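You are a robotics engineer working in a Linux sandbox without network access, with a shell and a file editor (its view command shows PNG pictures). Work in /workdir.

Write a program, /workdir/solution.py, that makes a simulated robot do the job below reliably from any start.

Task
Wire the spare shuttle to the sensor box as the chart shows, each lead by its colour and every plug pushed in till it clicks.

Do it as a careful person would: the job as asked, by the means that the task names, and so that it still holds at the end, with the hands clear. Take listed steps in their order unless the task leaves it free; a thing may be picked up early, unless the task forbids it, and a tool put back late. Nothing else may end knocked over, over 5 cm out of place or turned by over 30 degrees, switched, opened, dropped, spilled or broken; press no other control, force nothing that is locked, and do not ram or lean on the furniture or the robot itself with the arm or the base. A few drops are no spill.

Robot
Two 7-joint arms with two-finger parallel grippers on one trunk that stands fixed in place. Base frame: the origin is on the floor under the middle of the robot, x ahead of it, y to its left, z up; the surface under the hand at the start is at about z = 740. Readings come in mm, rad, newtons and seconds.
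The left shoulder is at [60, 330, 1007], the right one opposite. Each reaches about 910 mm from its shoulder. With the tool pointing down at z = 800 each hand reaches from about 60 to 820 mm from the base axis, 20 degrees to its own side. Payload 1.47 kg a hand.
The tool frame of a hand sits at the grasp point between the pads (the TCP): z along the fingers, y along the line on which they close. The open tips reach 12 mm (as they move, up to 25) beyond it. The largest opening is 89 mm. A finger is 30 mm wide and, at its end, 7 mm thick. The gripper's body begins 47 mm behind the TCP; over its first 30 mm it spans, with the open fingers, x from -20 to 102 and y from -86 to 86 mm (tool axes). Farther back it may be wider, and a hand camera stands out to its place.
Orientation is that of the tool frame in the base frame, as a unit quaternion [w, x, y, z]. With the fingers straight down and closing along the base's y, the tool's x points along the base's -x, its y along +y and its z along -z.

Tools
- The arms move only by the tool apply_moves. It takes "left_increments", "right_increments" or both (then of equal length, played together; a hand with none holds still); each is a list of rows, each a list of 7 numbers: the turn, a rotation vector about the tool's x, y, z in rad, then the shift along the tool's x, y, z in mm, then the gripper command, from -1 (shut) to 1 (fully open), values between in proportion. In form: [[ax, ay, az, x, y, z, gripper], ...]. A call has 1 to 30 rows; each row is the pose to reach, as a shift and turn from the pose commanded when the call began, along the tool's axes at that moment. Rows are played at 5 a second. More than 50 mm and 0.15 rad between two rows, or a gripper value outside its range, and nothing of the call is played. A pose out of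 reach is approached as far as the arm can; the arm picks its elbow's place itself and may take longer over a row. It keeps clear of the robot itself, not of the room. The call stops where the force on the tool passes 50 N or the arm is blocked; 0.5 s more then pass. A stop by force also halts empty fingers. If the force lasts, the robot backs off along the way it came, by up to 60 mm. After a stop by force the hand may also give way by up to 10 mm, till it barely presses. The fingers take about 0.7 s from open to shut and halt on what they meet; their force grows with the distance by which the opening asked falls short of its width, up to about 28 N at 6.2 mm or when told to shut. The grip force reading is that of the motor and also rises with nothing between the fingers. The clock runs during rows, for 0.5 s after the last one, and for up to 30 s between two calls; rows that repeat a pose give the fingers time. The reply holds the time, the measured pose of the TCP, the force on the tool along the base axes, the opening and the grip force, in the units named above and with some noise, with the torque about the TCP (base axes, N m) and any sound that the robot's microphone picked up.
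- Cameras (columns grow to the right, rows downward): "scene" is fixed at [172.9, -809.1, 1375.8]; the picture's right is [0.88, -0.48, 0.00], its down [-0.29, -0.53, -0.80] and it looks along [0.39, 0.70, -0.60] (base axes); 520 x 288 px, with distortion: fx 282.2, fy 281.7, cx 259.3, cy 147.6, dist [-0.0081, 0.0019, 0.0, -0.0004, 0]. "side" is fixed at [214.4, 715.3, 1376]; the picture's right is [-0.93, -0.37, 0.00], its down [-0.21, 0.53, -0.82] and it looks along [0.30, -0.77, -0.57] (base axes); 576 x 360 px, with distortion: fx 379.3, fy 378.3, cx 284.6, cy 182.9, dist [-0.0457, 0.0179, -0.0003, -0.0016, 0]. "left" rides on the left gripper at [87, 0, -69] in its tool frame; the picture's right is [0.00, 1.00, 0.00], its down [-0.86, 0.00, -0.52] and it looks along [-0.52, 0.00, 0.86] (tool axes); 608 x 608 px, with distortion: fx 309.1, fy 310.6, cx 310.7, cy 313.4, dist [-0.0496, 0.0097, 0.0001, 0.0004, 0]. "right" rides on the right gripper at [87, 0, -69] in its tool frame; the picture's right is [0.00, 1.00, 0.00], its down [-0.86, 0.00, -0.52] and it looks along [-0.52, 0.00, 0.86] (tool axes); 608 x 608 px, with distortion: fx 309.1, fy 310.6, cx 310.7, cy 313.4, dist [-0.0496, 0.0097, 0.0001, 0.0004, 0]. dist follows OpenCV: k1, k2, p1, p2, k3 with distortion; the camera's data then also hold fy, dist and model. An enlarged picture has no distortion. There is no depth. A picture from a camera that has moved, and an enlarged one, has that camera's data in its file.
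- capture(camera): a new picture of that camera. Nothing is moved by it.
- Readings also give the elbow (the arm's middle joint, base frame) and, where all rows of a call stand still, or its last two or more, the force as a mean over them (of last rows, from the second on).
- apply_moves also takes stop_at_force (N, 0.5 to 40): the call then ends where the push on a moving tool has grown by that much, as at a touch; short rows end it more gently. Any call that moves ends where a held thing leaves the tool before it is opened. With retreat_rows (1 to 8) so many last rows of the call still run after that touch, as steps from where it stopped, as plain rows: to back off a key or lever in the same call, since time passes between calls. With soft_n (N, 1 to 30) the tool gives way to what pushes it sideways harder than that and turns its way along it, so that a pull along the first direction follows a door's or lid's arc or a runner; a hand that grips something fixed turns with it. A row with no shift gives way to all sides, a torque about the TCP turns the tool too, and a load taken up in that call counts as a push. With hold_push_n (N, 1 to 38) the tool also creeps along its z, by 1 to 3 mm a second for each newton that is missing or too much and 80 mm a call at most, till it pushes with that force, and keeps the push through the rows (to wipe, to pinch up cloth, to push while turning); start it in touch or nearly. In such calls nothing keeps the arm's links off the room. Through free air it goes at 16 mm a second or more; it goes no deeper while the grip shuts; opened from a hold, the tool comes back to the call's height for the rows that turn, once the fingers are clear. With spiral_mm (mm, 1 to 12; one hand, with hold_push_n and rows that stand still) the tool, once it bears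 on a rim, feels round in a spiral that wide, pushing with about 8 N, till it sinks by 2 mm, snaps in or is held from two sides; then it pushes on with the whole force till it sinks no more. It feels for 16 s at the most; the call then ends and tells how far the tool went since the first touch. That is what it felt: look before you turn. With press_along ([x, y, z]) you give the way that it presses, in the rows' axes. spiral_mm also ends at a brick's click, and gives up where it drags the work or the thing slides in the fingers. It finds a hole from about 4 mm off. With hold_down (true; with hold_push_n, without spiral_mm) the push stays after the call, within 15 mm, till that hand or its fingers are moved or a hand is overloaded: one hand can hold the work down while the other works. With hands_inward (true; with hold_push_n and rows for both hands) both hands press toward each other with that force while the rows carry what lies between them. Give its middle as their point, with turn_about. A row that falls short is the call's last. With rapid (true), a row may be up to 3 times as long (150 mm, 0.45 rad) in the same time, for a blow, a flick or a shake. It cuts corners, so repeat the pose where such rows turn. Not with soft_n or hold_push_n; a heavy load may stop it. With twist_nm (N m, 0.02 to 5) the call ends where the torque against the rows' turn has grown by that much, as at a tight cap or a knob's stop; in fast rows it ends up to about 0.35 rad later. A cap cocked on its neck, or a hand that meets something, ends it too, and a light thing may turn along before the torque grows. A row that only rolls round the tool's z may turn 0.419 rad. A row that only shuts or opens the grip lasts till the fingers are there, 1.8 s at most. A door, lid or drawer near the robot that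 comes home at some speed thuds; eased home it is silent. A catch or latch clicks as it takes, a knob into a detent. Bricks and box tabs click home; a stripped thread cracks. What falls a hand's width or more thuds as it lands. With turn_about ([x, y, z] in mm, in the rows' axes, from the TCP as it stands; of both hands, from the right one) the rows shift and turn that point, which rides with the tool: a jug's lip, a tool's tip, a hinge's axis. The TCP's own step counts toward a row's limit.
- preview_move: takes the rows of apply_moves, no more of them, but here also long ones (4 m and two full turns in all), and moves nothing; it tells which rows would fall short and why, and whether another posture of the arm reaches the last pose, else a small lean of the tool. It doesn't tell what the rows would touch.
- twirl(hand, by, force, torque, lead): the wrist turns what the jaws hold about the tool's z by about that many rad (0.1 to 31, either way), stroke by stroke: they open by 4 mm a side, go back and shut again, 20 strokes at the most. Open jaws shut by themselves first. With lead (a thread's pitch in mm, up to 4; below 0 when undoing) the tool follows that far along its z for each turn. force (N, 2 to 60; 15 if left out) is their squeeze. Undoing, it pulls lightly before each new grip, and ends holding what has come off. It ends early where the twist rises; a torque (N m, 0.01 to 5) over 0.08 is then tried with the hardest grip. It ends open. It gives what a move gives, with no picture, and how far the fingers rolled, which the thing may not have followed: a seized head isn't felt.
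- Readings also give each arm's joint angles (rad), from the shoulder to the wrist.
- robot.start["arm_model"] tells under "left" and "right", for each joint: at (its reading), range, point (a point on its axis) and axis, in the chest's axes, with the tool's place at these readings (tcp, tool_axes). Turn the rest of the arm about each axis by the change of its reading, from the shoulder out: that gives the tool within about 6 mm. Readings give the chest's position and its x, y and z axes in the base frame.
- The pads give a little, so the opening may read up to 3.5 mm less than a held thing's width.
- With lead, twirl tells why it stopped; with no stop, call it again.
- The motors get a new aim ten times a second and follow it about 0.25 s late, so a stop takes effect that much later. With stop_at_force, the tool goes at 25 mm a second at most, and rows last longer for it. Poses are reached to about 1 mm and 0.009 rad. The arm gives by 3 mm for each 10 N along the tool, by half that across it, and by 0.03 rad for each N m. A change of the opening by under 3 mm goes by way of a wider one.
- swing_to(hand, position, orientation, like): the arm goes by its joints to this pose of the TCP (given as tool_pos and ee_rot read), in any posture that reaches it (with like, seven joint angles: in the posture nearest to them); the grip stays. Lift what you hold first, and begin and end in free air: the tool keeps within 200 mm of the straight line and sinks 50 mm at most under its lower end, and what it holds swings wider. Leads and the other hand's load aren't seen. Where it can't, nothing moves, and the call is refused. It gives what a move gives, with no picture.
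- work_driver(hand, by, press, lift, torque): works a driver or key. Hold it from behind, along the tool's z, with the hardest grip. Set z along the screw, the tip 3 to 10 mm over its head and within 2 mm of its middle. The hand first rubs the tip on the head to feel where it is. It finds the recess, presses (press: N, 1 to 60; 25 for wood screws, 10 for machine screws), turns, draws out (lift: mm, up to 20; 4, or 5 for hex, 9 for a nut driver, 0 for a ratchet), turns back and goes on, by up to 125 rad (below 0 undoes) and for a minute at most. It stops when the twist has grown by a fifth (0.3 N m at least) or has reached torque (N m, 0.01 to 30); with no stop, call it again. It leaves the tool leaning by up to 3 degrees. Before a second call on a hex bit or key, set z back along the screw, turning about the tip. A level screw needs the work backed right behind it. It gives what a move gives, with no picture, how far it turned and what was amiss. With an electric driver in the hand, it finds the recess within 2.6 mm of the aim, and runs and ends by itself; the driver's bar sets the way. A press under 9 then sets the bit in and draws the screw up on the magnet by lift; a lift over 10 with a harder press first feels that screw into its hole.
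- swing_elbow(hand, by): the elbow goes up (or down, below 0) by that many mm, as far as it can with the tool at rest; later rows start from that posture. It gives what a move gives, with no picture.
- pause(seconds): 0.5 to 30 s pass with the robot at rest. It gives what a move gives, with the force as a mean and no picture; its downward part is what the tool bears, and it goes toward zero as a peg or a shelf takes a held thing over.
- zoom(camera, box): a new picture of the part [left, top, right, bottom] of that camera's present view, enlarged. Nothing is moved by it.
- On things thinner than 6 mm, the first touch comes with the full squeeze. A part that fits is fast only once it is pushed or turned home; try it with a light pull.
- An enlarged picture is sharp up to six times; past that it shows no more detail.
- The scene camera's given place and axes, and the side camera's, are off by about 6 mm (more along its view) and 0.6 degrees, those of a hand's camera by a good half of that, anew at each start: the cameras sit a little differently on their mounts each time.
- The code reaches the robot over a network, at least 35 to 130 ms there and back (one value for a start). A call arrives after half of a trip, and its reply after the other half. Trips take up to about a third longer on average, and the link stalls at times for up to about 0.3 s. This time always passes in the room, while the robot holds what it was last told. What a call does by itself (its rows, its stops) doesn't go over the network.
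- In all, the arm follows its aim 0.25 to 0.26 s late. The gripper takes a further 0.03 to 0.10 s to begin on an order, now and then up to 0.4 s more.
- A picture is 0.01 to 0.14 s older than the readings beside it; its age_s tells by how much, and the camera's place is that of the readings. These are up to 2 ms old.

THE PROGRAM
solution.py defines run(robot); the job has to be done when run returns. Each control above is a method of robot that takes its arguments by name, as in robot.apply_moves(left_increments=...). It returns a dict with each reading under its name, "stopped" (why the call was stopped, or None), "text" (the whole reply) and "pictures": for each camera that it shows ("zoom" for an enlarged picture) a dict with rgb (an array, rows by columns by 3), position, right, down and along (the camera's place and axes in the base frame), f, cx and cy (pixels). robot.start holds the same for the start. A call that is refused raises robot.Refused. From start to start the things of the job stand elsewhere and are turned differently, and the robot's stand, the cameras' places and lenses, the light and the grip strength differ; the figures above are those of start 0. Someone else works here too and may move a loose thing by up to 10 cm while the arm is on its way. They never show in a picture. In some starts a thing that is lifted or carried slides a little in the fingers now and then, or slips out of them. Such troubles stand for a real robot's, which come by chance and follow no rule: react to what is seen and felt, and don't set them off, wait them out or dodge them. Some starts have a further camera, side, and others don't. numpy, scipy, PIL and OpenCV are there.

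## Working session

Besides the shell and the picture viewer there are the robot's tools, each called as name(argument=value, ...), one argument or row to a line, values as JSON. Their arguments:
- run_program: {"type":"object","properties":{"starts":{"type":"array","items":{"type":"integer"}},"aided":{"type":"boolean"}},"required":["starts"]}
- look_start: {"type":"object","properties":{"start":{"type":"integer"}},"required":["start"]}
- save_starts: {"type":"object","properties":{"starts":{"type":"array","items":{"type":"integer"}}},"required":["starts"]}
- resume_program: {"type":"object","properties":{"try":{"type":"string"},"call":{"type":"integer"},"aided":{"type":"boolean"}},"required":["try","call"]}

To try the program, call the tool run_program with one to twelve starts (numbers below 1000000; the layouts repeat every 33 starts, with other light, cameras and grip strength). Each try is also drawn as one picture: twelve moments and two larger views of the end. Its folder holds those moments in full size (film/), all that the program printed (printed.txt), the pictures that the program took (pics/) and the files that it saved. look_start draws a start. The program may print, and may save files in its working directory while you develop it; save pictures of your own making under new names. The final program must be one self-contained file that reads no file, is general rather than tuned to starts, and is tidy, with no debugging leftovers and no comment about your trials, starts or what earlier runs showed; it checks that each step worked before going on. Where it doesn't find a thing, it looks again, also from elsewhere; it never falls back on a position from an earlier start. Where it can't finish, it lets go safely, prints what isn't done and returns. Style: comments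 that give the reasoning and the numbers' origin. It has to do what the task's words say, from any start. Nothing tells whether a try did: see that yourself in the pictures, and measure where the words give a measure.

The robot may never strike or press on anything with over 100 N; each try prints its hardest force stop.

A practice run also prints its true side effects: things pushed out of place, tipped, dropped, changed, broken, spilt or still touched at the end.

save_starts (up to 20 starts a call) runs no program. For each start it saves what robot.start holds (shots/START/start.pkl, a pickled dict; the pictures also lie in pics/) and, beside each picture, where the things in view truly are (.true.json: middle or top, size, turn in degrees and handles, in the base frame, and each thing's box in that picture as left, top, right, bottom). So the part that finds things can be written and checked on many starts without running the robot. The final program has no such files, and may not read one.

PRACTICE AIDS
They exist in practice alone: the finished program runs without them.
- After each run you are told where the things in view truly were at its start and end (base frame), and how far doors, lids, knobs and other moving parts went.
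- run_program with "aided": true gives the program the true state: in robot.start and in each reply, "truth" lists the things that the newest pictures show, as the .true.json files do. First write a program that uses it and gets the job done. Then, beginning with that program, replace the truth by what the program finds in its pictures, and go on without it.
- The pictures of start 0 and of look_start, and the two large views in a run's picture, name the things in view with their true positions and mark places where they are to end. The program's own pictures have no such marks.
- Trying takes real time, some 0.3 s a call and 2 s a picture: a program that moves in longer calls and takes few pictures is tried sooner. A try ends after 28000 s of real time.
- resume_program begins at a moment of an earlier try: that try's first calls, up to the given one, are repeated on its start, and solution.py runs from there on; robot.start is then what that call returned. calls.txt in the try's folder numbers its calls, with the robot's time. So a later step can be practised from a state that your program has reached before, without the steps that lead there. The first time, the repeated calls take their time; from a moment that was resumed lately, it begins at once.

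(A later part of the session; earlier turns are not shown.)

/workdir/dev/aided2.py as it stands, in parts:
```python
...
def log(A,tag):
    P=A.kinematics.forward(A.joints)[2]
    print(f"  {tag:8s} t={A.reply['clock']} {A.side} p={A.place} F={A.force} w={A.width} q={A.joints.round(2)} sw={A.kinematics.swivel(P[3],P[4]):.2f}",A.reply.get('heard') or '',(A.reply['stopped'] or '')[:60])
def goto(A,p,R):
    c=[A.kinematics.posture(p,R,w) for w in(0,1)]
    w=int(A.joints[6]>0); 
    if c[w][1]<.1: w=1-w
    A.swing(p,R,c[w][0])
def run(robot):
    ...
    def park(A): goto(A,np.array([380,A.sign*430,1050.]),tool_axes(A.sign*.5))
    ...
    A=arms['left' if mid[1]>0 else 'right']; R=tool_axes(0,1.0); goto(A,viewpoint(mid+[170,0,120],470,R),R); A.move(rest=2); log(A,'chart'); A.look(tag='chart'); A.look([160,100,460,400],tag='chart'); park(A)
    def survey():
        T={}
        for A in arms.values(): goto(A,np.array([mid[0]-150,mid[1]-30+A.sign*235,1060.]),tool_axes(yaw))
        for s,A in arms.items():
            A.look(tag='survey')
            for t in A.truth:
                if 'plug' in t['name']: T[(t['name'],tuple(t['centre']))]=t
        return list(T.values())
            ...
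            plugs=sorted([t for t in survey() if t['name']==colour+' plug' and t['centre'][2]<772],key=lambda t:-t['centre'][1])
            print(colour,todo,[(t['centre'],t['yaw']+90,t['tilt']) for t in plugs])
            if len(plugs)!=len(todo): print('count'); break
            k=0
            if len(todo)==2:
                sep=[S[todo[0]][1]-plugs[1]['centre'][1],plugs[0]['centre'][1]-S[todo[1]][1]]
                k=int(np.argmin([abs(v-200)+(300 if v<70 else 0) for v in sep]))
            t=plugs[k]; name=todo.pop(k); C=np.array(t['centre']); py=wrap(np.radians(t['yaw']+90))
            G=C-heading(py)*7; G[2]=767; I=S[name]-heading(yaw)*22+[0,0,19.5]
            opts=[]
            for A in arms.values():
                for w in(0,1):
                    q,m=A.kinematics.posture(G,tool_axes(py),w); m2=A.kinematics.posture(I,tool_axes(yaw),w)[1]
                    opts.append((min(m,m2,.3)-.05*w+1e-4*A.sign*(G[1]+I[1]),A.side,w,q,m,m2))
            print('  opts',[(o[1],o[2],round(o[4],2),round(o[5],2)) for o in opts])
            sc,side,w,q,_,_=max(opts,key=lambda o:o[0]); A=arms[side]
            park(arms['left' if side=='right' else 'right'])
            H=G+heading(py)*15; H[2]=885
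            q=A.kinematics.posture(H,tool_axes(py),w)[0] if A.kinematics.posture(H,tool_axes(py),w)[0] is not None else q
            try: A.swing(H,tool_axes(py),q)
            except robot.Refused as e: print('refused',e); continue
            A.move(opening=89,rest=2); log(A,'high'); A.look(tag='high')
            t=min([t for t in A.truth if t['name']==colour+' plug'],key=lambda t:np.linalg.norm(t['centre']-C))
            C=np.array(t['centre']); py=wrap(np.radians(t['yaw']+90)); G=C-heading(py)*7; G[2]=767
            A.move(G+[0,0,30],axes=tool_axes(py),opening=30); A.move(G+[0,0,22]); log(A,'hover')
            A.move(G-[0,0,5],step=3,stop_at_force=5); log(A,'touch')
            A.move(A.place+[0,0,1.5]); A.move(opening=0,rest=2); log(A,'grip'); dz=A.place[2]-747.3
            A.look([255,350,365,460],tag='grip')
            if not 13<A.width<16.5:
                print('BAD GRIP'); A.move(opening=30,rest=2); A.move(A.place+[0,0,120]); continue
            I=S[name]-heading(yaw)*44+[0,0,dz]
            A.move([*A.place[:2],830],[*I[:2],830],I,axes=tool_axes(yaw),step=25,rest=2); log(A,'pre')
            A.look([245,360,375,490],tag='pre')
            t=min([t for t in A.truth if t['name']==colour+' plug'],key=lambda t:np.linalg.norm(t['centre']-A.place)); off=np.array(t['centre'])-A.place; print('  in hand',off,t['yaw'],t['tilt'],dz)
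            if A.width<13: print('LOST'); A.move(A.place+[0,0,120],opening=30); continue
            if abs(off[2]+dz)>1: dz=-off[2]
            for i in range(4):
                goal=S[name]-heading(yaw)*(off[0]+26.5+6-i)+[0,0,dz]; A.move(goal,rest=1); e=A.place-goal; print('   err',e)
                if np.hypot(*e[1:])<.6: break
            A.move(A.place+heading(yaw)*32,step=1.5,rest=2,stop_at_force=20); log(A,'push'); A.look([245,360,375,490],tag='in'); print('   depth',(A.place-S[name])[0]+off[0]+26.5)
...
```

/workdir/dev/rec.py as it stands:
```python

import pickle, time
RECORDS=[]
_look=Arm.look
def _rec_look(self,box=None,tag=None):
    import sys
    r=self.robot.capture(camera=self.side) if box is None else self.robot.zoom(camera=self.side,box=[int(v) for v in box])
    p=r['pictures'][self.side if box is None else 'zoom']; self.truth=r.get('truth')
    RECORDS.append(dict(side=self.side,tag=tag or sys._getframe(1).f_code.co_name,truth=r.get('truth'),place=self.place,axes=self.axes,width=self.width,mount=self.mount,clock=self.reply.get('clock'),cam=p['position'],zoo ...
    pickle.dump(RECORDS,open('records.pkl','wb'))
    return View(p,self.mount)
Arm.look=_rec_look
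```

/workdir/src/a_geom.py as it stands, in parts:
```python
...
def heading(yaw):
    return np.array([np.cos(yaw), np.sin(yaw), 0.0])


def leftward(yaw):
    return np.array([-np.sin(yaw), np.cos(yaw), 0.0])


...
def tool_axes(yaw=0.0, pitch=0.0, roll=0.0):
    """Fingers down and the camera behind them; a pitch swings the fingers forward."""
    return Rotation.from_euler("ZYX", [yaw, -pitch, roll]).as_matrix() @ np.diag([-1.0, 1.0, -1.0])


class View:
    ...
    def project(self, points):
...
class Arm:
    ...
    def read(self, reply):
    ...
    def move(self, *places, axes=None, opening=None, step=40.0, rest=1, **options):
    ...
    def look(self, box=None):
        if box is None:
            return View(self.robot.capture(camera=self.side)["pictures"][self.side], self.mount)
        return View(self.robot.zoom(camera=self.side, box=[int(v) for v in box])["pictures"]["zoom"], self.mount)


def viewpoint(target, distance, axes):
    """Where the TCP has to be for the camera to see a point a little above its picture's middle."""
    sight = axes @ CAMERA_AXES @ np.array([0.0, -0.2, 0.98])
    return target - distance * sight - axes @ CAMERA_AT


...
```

View /workdir/dev/g.png

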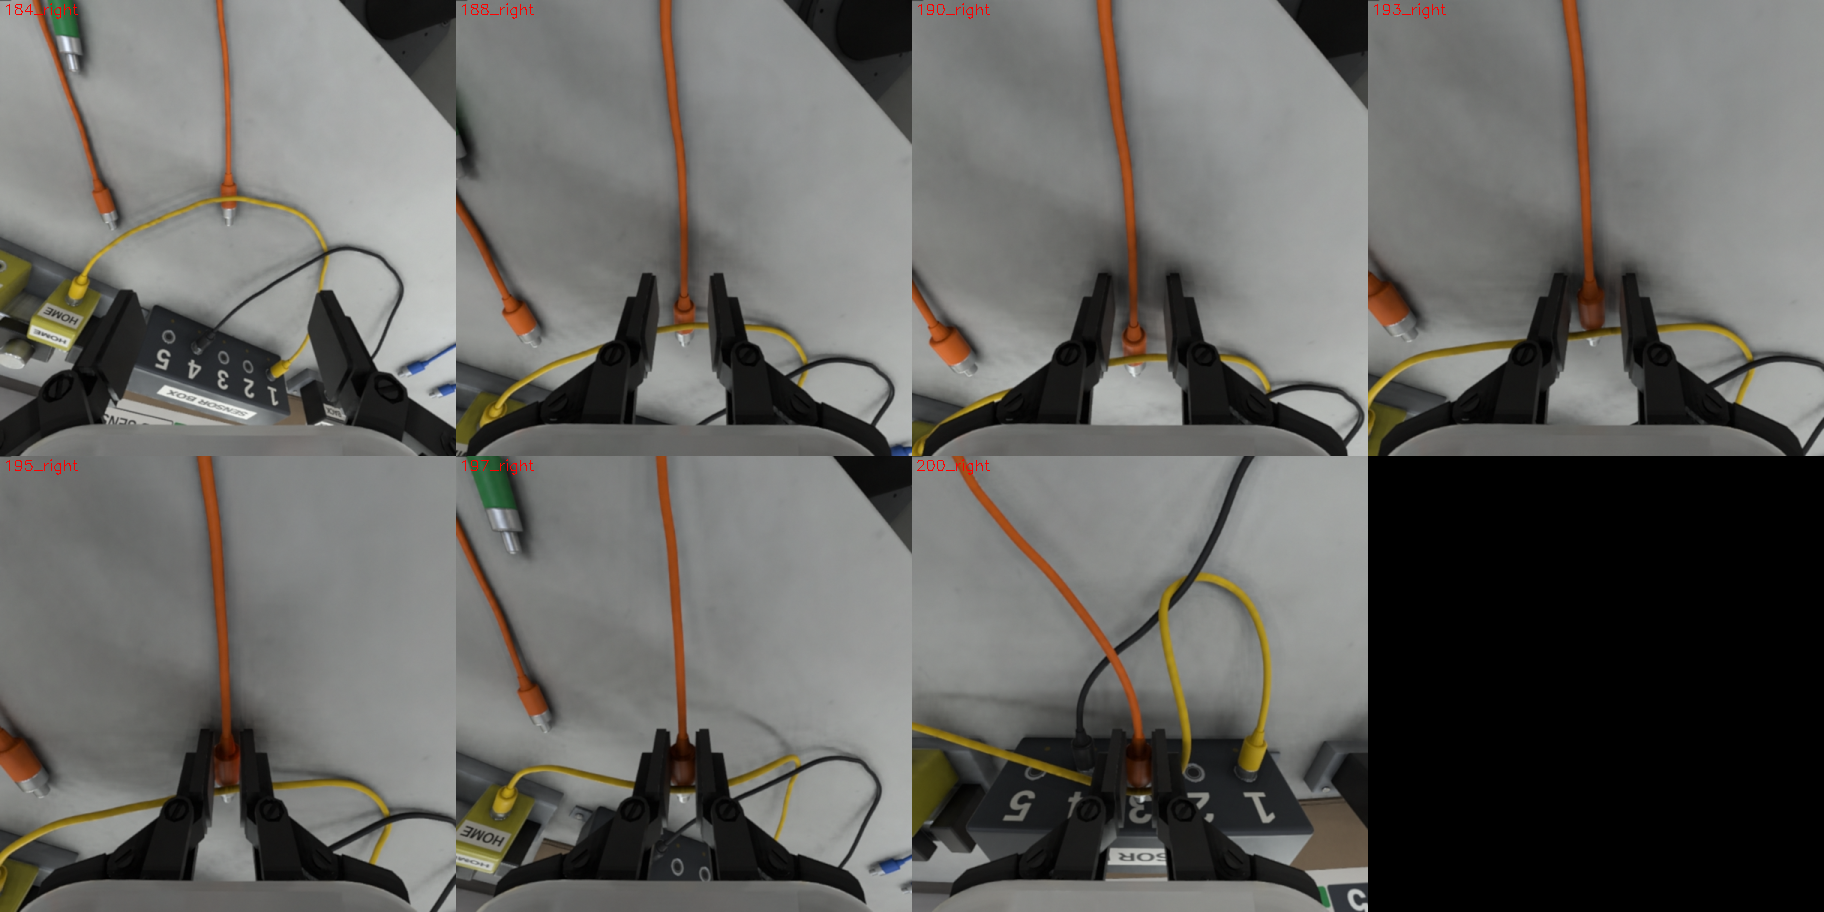

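```bash
cd /workdir; ls start0/pics shots/0 shots/0/pics runs/010_start13 pics; cat shots/0/pics/000_side.true.json | head -c 5000; df -h . | tail -1
```

```text
pics:

runs/010_start13:
cal.pkl
calls.txt
film.png
printed.txt
records.pkl
solution.py

shots/0:
pics
start.pkl

shots/0/pics:
000_left.json
000_left.png
000_left.true.json
000_right.json
000_right.png
000_right.true.json
000_scene.json
000_scene.png
000_scene.true.json
000_side.json
000_side.png
000_side.true.json

start0/pics:
000_left.json
000_left.png
000_right.json
000_right.png
000_scene.json
000_scene.png
000_side.json
000_side.png
{"time_s": 0.0, "things": [{"name": "yellow lead", "centre": [442.0, -60.0, 743.0], "corners": [[373.0, -102.0, 742.0], [547.0, -136.0, 747.0], [562.0, -9.0, 747.0], [380.0, -4.0, 742.0]], "top_z": 747.0, "box": [264, 182, 345, 227]}, {"name": "yellow plug", "centre": [586.0, -12.0, 747.0], "size": [15.0, 15.0, 53.0], "yaw": -97.0, "tilt": 90, "foot_top_z": [740.0, 755.0], "box": [248, 199, 265, 208]}, {"name": "yellow plug", "centre": [571.0, -139.0, 747.0], "size": [15.0, 15.0, 53.0], "yaw": -97.0, "tilt": 90, "foot_top_z": [740.0, 755.0], "box": [271, 176, 287, 184]}, {"name": "blue lead", "centre": [457.0, 321.0, 743.0], "corners": [[381.0, 285.0, 742.0], [563.0, 245.0, 747.0], [577.0, 372.0, 747.0], [401.0, 376.0, 742.0]], "top_z": 747.0, "box": [176, 273, 290, 354]}, {"name": "blue plug", "centre": [601.0, 369.0, 747.0], "size": [15.0, 15.0, 53.0], "yaw": -96.0, "tilt": 90, "foot_top_z": [740.0, 755.0], "box": [155, 306, 178, 319]}, {"name": "blue plug", "centre": [587.0, 242.0, 747.0], "size": [15.0, 15.0, 53.0], "yaw": -96.0, "tilt": 90, "foot_top_z": [740.0, 755.0], "box": [196, 264, 217, 275]}, {"name": "orange lead", "centre": [430.0, -321.0, 743.0], "corners": [[345.0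, -329.0, 742.0], [410.0, -399.0, 742.0], [559.0, -303.0, 747.0], [481.0, -201.0, 747.0]], "top_z": 747.0, "box": [302, 148, 369, 175]}, {"name": "orange plug", "centre": [500.0, -186.0, 747.0], "size": [15.0, 15.0, 53.0], "yaw": -53.0, "tilt": 90, "foot_top_z": [740.0, 755.0], "box": [298, 173, 316, 180]}, {"name": "orange plug", "centre": [578.0, -288.0, 747.0], "size": [15.0, 15.0, 53.0], "yaw": -53.0, "tilt": 90, "foot_top_z": [740.0, 755.0], "box": [286, 153, 302, 159]}, {"name": "black lead", "centre": [348.0, -1.0, 740.0], "corners": [[279.0, 48.0, 732.0], [283.0, -54.0, 735.0], [465.0, -59.0, 747.0], [455.0, 68.0, 747.0]], "top_z": 747.0, "box": [291, 203, 376, 253]}, {"name": "black plug", "centre": [480.0, 69.0, 747.0], "size": [15.0, 15.0, 53.0], "yaw": -90.0, "tilt": 90, "foot_top_z": [740.0, 755.0], "box": [271, 227, 291, 236]}, {"name": "black plug", "centre": [490.0, -58.0, 747.0], "size": [15.0, 15.0, 53.0], "yaw": -87.0, "tilt": 90, "foot_top_z": [739.0, 756.0], "box": [286, 198, 306, 206]}, {"name": "green lead", "centre": [370.0, -481.0, 741.0], "corners": [[289.0, -466.0, 732.0], [333.0, -557.0, 741.0], [499.0, -482.0, 747.0], [438.0, -368.0, 749.0]], "top_z": 749.0, "box": [335, 132, 394, 152]}, {"name": "green plug", "centre": [460.0, -357.0, 748.0], "size": [15.0, 15.0, 53.0], "yaw": -61.0, "tilt": 88, "foot_top_z": [739.0, 757.0], "box": [327, 149, 343, 154]}, {"name": "green plug", "centre": [521.0, -470.0, 747.0], "size": [15.0, 15.0, 53.0], "yaw": -61.0, "tilt": 90, "foot_top_z": [739.0, 756.0], "box": [320, 132, 335, 137]}]}/dev/vda        252G  1.6G   80G   2% /
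```

```bash
cd /workdir; for r in runs/010_*; do echo == $r; grep -E "in hand|BAD|LOST|depth|pop|thud" $r/printed.txt | cut -c1-110 | awk '{printf "%s | ", $0} END {print ""}' | sed 's/  in hand//g; s/   depth/d/g' | cut -c1-1500; done; tail -30 runs/010_start13/printed.txt | cut -c1-220
```

```text
== runs/010_start13
 [  8.3  -0.2 -18.5] -90.0 89 18.90000000000009 | d 11.463968510300333 |  [  6.9   0.4 -17.7] -90.0 90 18.5 | d 11.900747207977474 |  [  7.    0.3 -18.5] -90.0 90 18.600000000000023 | d 11.568936607934688 |  [  6.1   0.3 -18.7] -89.0 90 18.600000000000023 | d 12.119991077030818 |  [  7.3  -0.3 -18.4] -90.0 90 18.700000000000045 | d 11.990487551389378 |  [  8.4  -0.2 -23.7] -90.0 90 23.600000000000023 | d 11.427760147082154 |  [  7.5   0.5 -17.9] -90.0 90 18.700000000000045 | d 12.188396349069308 |  [  8.3   0.  -19.2] -90.0 93 18.800000000000068 | d 12.61082918644479 |  [  7.2  -0.2 -18.6] -90.0 90 18.600000000000023 | d 11.117727721398978 |   pre      t=358.6 right p=[540.2  -9.1 799.3] F=[ 0.1  0.1 -0.7] w=14.6 q=[-0.2  0.9  1.   1.7 -0.9  1.1 -2.  |  [  1.8   0.1 -28.3] -96.0 58 18.700000000000045 | d 13.060341431331267 | 
== runs/010_start18
 [  6.5  -0.1 -17.7] -90.0 89 18.700000000000045 | d 11.775670475802713 |  [  5.5  -0.3 -20.7] -89.0 88 21.90000000000009 | d 11.669803661615447 |  [  6.    0.4 -19.2] -90.0 90 18.90000000000009 | d 11.350390612545539 |  [  6.7   0.1 -17.9] -90.0 91 18.90000000000009 | d 12.510151540636343 | BAD GRIP |  [  7.5  -0.1 -17.7] -90.0 90 18.600000000000023 | d 12.851070998416503 |  [  7.    0.3 -18.5] -90.0 90 18.700000000000045 | d 12.46113292448888 |  [  7.    0.3 -18.8] -90.0 90 18.600000000000023 | d 12.288754575564212 |  [  6.7   0.3 -18.5] -90.0 90 18.700000000000045 | d 12.010924965157528 | 
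== runs/010_start25
 [  6.8   0.5 -18. ] -90.0 89 17.800000000000068 | d 11.290562195763869 |  [  6.3   0.1 -18.7] -90.0 90 18.90000000000009 | d 11.759672687576085 |  [  7.2   0.  -18.9] -90.0 90 18.90000000000009 | d 11.285249616119472 |  [  8.6  -0.6 -22.1] -91.0 91 22.800000000000068 | d 11.222960925460484 |  [  8.2  -0.1 -18.1] -90.0 90 18.600000000000023 | d 11.68934874121112 | BAD GRIP |  [  5.7   0.1 -18.4] -90.0 90 19.100000000000023 | d 10.877464433181785 | BAD GRIP |  [  6.7  -0.4 -19. ] -90.0 90 19.100000000000023 | d 11.447118231030117 |  [  7.    0.4 -18.6] -90.0 90 18.700000000000045 | d 11.621996196466398 | 
== runs/010_start3
 [  6.7  -0.2 -18.4] -90.0 90 18.90000000000009 | d 12.093124072787987 |  [  6.   -0.5 -18. ] -90.0 90 18.700000000000045 | d 11.878941363896047 |  [  6.1  -0.1 -18.5] -90.0 90 18.600000000000023 | d 11.394582571653245 |  [  7.6   0.1 -18.1] -89.0 90 18.40000000000009 | d 12.094746835497176 |  [  6.9   0.5 -23. ] -90.0 89 23.300000000000068 | d 11.514296405445975 |  [  8.5   0.3 -17.7] -90.0 90 17.90000000000009 | d 11.20548355708138 | BAD GRIP |  [  5.   -0.3 -18.2] -90.0 90 18.800000000000068 | d 11.234472063662679 |  [  8.7   0.6 -18.3] -90.0 90 18.0 | d 12.317894287611693 | 
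== runs/010_start30
 [  7.2  -0.1 -18.7] -90.0 90 18.5 | d 11.843171428241703 |  [  6.2   0.  -22. ] -90.0 90 22.800000000000068 | d 12.167325226009666 |  [  7.7  -0.1 -18. ] -90.0 90 18.800000000000068 | d 12.435983667568166 | BAD GRIP |  [  6.   -0.3 -18.4] -90.0 90 18.600000000000023 | d 11.321138831511576 |  [  6.3  -0.2 -18.1] -89.0 90 18.5 | d 12.10639188380651 |  [  7.1  -0.1 -18.5] -90.0 90 18.5 | d 12.181637172187152 |  [  6.7   0.3 -18.6] -89.0 90 19.300000000000068 | d 12.1952240136618 |  [  6.2  -0.3 -18.6] -90.0 90 18.600000000000023 | d 10.727377790097876 |  [ 10.3  -0.2 -24.9] -91.0 93 25.600000000000023 | d 11.967739406026453 | 
== runs/010_start31
 [  7.3   0.4 -17.6] -90.0 90 18.90000000000009 | d 11.358930924730998 |  [  6.4   0.3 -22.4] -89.0 89 22.5 | d 13.77900625669804 |  [  5.9  -0.2 -18.9] -91.0 90 19.600000000000023 | d 11.181336980081369 |  [  7.8   0.3 -19.2] -90.0 90 19.200000000000045 | d 11.775833704674028 |  [  6.9   0.5 -19.5] -91.0 92 20.40000000000009 | d 11.344141738357962 |  [  7.    0.3 -18. ] -90.0 90 17.90000000000009 | d 11.663911825742389 | BAD GRIP |  [  4.9   0.1 -18.5] -90.0 90 18.700000000000045 | d 11.219248899350305 | BAD GRIP | 
== runs/010_start4
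 [  7.    0.2 -18.1] -90.0 90 18.5 | d 11.554803049834732 |  [  6.4   0.4 -19.3] -90.0 90 18.90000000000009 | d 11.749498370259062 |  [ 10.3  -0.3 -26. ] -90.0 94 26.600000000000023 | d 11.993797096356843 |  [  5.2   0.1 -18.8] -90.0 90 18.700000000000045 | d 11.543942912442162 |  [  6.4  -0.2 -18.4] -90.0 90 18.600000000000023 | d 11.352988372118375 |  [  6.8  -0.3 -18.9] -90.0 90 19.100000000000023 | d 12.075611260590108 |  [  7.6  -0.5 -18.6] -91.0 90 18.600000000000023 | d 12.690974252975366 |  [  5.6   0.6 -16.1] -92.0 78 19.0 | d 1.6297775327680029 |  [  8.3   0.2 -18.2] -90.0 90 19.100000000000023 | d 12.41409868245546 |  [  7.7   0.6 -18.3] -90.0 91 18.90000000000009 | d 11.677188498769624 | 
== runs/010_start9
 [  8.1  -0.1 -18.2] -90.0 90 18.700000000000045 | d 10.770730554714078 |  [  7.2  -0.3 -19.2] -89.0 90 19.100000000000023 | d 1.463516840698503 |  [  6.1   0.2 -17.7] -90.0 91 18.5 | d 11.15813364359883 |  [  6.6   0.  -17.4] -90.0 90 18.0 | d 10.512299134728323 |  [  7.6  -0.3 -18.5] -90.0 90 18.600000000000023 | d 10.97043121463355 |  [  8.    0.5 -21.1] -89.0 91 22.100000000000023 | d 11.628453053744124 |  [  6.6   0.3 -17.2] -90.0 92 17.90000000000009 | d 11.036769365354871 |  [  6.3  -0.4 -18.1] -90.0 90 18.40000000000009 | d -0.2624317744113114 |  [  7.4   0.1 -19.5] -91.0 90 19.600000000000023 | d 11.361514956412066 |  [  6.1   0.  -18.9] -90.0 90 19.200000000000045 | d 11.292405811919934 | 
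  pre      t=302.9 left p=[539.7 371.  799.2] F=[ 0.1  0.2 -0.5] w=14.9 q=[-1.3  0.9  1.3  2.1 -1.1  1.1 -2.5] sw=0.86  
  in hand [  8.3   0.  -19.2] -90.0 93 18.800000000000068
   err [0.  0.2 0.1]
  push     t=308.7 left p=[561.4 370.4 798.3] F=[-3.6  0.8  0.4] w=14.5 q=[-1.2  0.9  1.3  2.  -1.   1.1 -2.5] sw=0.88 snap stopped in row 20 (left hand): the force on the tool changed
   depth 12.61082918644479
  out      t=312.0 left p=[531.  369.7 928. ] F=[ 0.1  0.1 -0.3] w=25.6 q=[-1.4  0.8  1.6  2.  -0.8  1.3 -2.6] sw=0.87  
green ['5', 'END SENSOR'] [([526.0, -123.0, 748.0], -5.0, 90), ([515.0, -251.0, 747.0], -5.0, 90)]
  opts [('left', 0, -1.0, -1.0), ('left', 1, -1.0, -1.0), ('right', 0, np.float64(0.76), np.float64(0.6)), ('right', 1, np.float64(0.18), np.float64(0.26))]
  high     t=320.5 right p=[ 523.  -251.7  885.1] F=[-0.1 -0.1 -0.2] w=88.9 q=[-1.2  0.7  1.5  2.1 -0.8  1.1 -2.3] sw=0.69  
  hover    t=323.1 right p=[ 508.9 -250.8  788.5] F=[-0.4 -0.5 -0.4] w=29.5 q=[-1.   0.7  1.2  2.2 -0.9  0.9 -2.2] sw=0.68  
  touch    t=325.8 right p=[ 507.7 -249.6  765. ] F=[-0.4 -0.6  0.3] w=29.5 q=[-1.   0.8  1.2  2.2 -1.   0.9 -2.2] sw=0.68  stopped in row 10 (right hand): the force on the tool change
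  grip     t=328.2 right p=[ 507.9 -249.5  765.9] F=[ 0.1  0.2 -0.1] w=14.9 q=[-1.   0.8  1.2  2.2 -1.   0.9 -2.2] sw=0.68  
  pre      t=330.7 right p=[ 540.8 -284.8  799.6] F=[ 0.3 -0.1 -0.6] w=14.9 q=[-1.   0.8  1.2  2.1 -0.9  0.9 -2.4] sw=0.71  
  in hand [  7.2  -0.2 -18.6] -90.0 90 18.600000000000023
   err [-0.3 -0.3  0.2]
  push     t=336.3 right p=[ 562.5 -284.6  798.7] F=[-1.3 -0.3 -0.7] w=14.9 q=[-1.   0.8  1.2  2.  -0.9  1.  -2.4] sw=0.72 snap stopped in row 19 (right hand): the force on the tool change
   depth 11.117727721398978
  out      t=339.6 right p=[ 533.2 -284.2  930. ] F=[-0.8  0.7 -0.1] w=25.8 q=[-1.3  0.6  1.6  2.  -0.7  1.2 -2.5] sw=0.68  
green ['5'] [([528.0, -124.0, 748.0], 0.0, 90)]
  opts [('left', 0, np.float64(0.32), np.float64(0.44)), ('left', 1, np.float64(-0.58), np.float64(-0.35)), ('right', 0, np.float64(0.67), np.float64(0.47)), ('right', 1, np.float64(-0.03), np.float64(-0.31))]
  high     t=347.7 right p=[ 535.6 -123.9  885.1] F=[ 0.  -0.2 -0.1] w=88.5 q=[-0.7  0.7  1.3  1.9 -0.7  1.1 -2.2] sw=0.68  
  hover    t=350.2 right p=[ 520.8 -122.7  789. ] F=[-0.8  0.3  0.1] w=30.4 q=[-0.6  0.8  1.1  2.  -0.9  0.9 -2.1] sw=0.68  
  touch    t=353.1 right p=[ 522.2 -123.6  765. ] F=[-0.9 -0.1  0.5] w=30.4 q=[-0.6  0.8  1.1  2.  -0.9  0.9 -2.1] sw=0.68  stopped in row 11 (right hand): the force on the tool change
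  grip     t=355.5 right p=[ 522.2 -123.5  766. ] F=[0.1 0.1 0.2] w=14.6 q=[-0.6  0.8  1.1  2.  -0.9  0.9 -2.1] sw=0.68  
  pre      t=358.6 right p=[540.2  -9.1 799.3] F=[ 0.1  0.1 -0.7] w=14.6 q=[-0.2  0.9  1.   1.7 -0.9  1.1 -2. ] sw=0.74 pop, thud 
  in hand [  1.8   0.1 -28.3] -96.0 58 18.700000000000045
   err [-0.7 -0.2  0.4]
  push     t=364.4 right p=[569.2  -8.8 809.3] F=[-1.6  0.1 -0.7] w=14.6 q=[-0.2  0.9  1.   1.6 -0.8  1.1 -2.1] sw=0.75  stopped in row 20 (right hand): the force on the tool change
   depth 13.060341431331267
  out      t=367.7 right p=[540.3  -9.7 938.7] F=[-0.2  0.1  0.2] w=25.6 q=[-0.3  0.7  1.2  1.6 -0.7  1.3 -2.1] sw=0.69  
```

```bash
cd /workdir; cp dev/aided2.py dev/aided3.py; python3 - <<'E'
s=open('dev/aided3.py').read()
s=s.replace("import pickle, time\n","import pickle, time, builtins\nLOG=open('log.txt','w')\ndef print(*a): builtins.print(*a,file=LOG,flush=True)\nRNG=np.random.default_rng()\n",1)
s=s.replace("A.look(tag='high')","v=A.look(tag='high'); u=v.project(C); A.look([u[0]-100,u[1]-110,u[0]+100,u[1]+90],tag='highzoom')")
s=s.replace("log(A,'hover')","log(A,'hover'); A.look([215,300,405,490],tag='hover')")
s=s.replace("G=C-heading(py)*7; G[2]=767\n            A.move(G+[0,0,30],axes=tool_axes(py),opening=30)","G=C-heading(py)*(7+RNG.uniform(-3,3)); G[2]=767; pit=RNG.choice([0,0,RNG.uniform(-.2,.2)])\n            A.move(G+[0,0,30],axes=tool_axes(py,pit),opening=30)")
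s=s.replace("A.look([255,350,365,460],tag='grip')","A.look([245,360,375,490],tag='grip')")
s=s.replace("I,axes=tool_axes(yaw),step=25","I,axes=tool_axes(yaw,pit),step=25")
s=s.replace("    survey()\n","    survey()\n    for A in arms.values(): park(A)\n    for s,A in arms.items():\n        for off in ((250,0) if s=='left' else (-275,)):\n            R=tool_axes(yaw,.45); goto(A,viewpoint(mid+leftward(yaw)*off,230,R),R); A.move(opening=89,rest=2); A.look(tag='final')\n        park(A)\n")
open('dev/aided3.py','w').write(s)
E
cat src/a_geom.py dev/rec.py dev/aided3.py > solution.py; grep -n "pit" dev/aided3.py | cut -c1-150; python3 -c "import solution"
```

```text
75:            C=np.array(t['centre']); py=wrap(np.radians(t['yaw']+90)); G=C-heading(py)*(7+RNG.uniform(-3,3)); G[2]=767; pit=RNG.choice([0,0,RNG.uni
76:            A.move(G+[0,0,30],axes=tool_axes(py,pit),opening=30); A.move(G+[0,0,22]); log(A,'hover'); A.look([215,300,405,490],tag='hover')
83:            A.move([*A.place[:2],830],[*I[:2],830],I,axes=tool_axes(yaw,pit),step=25,rest=2); log(A,'pre')
```

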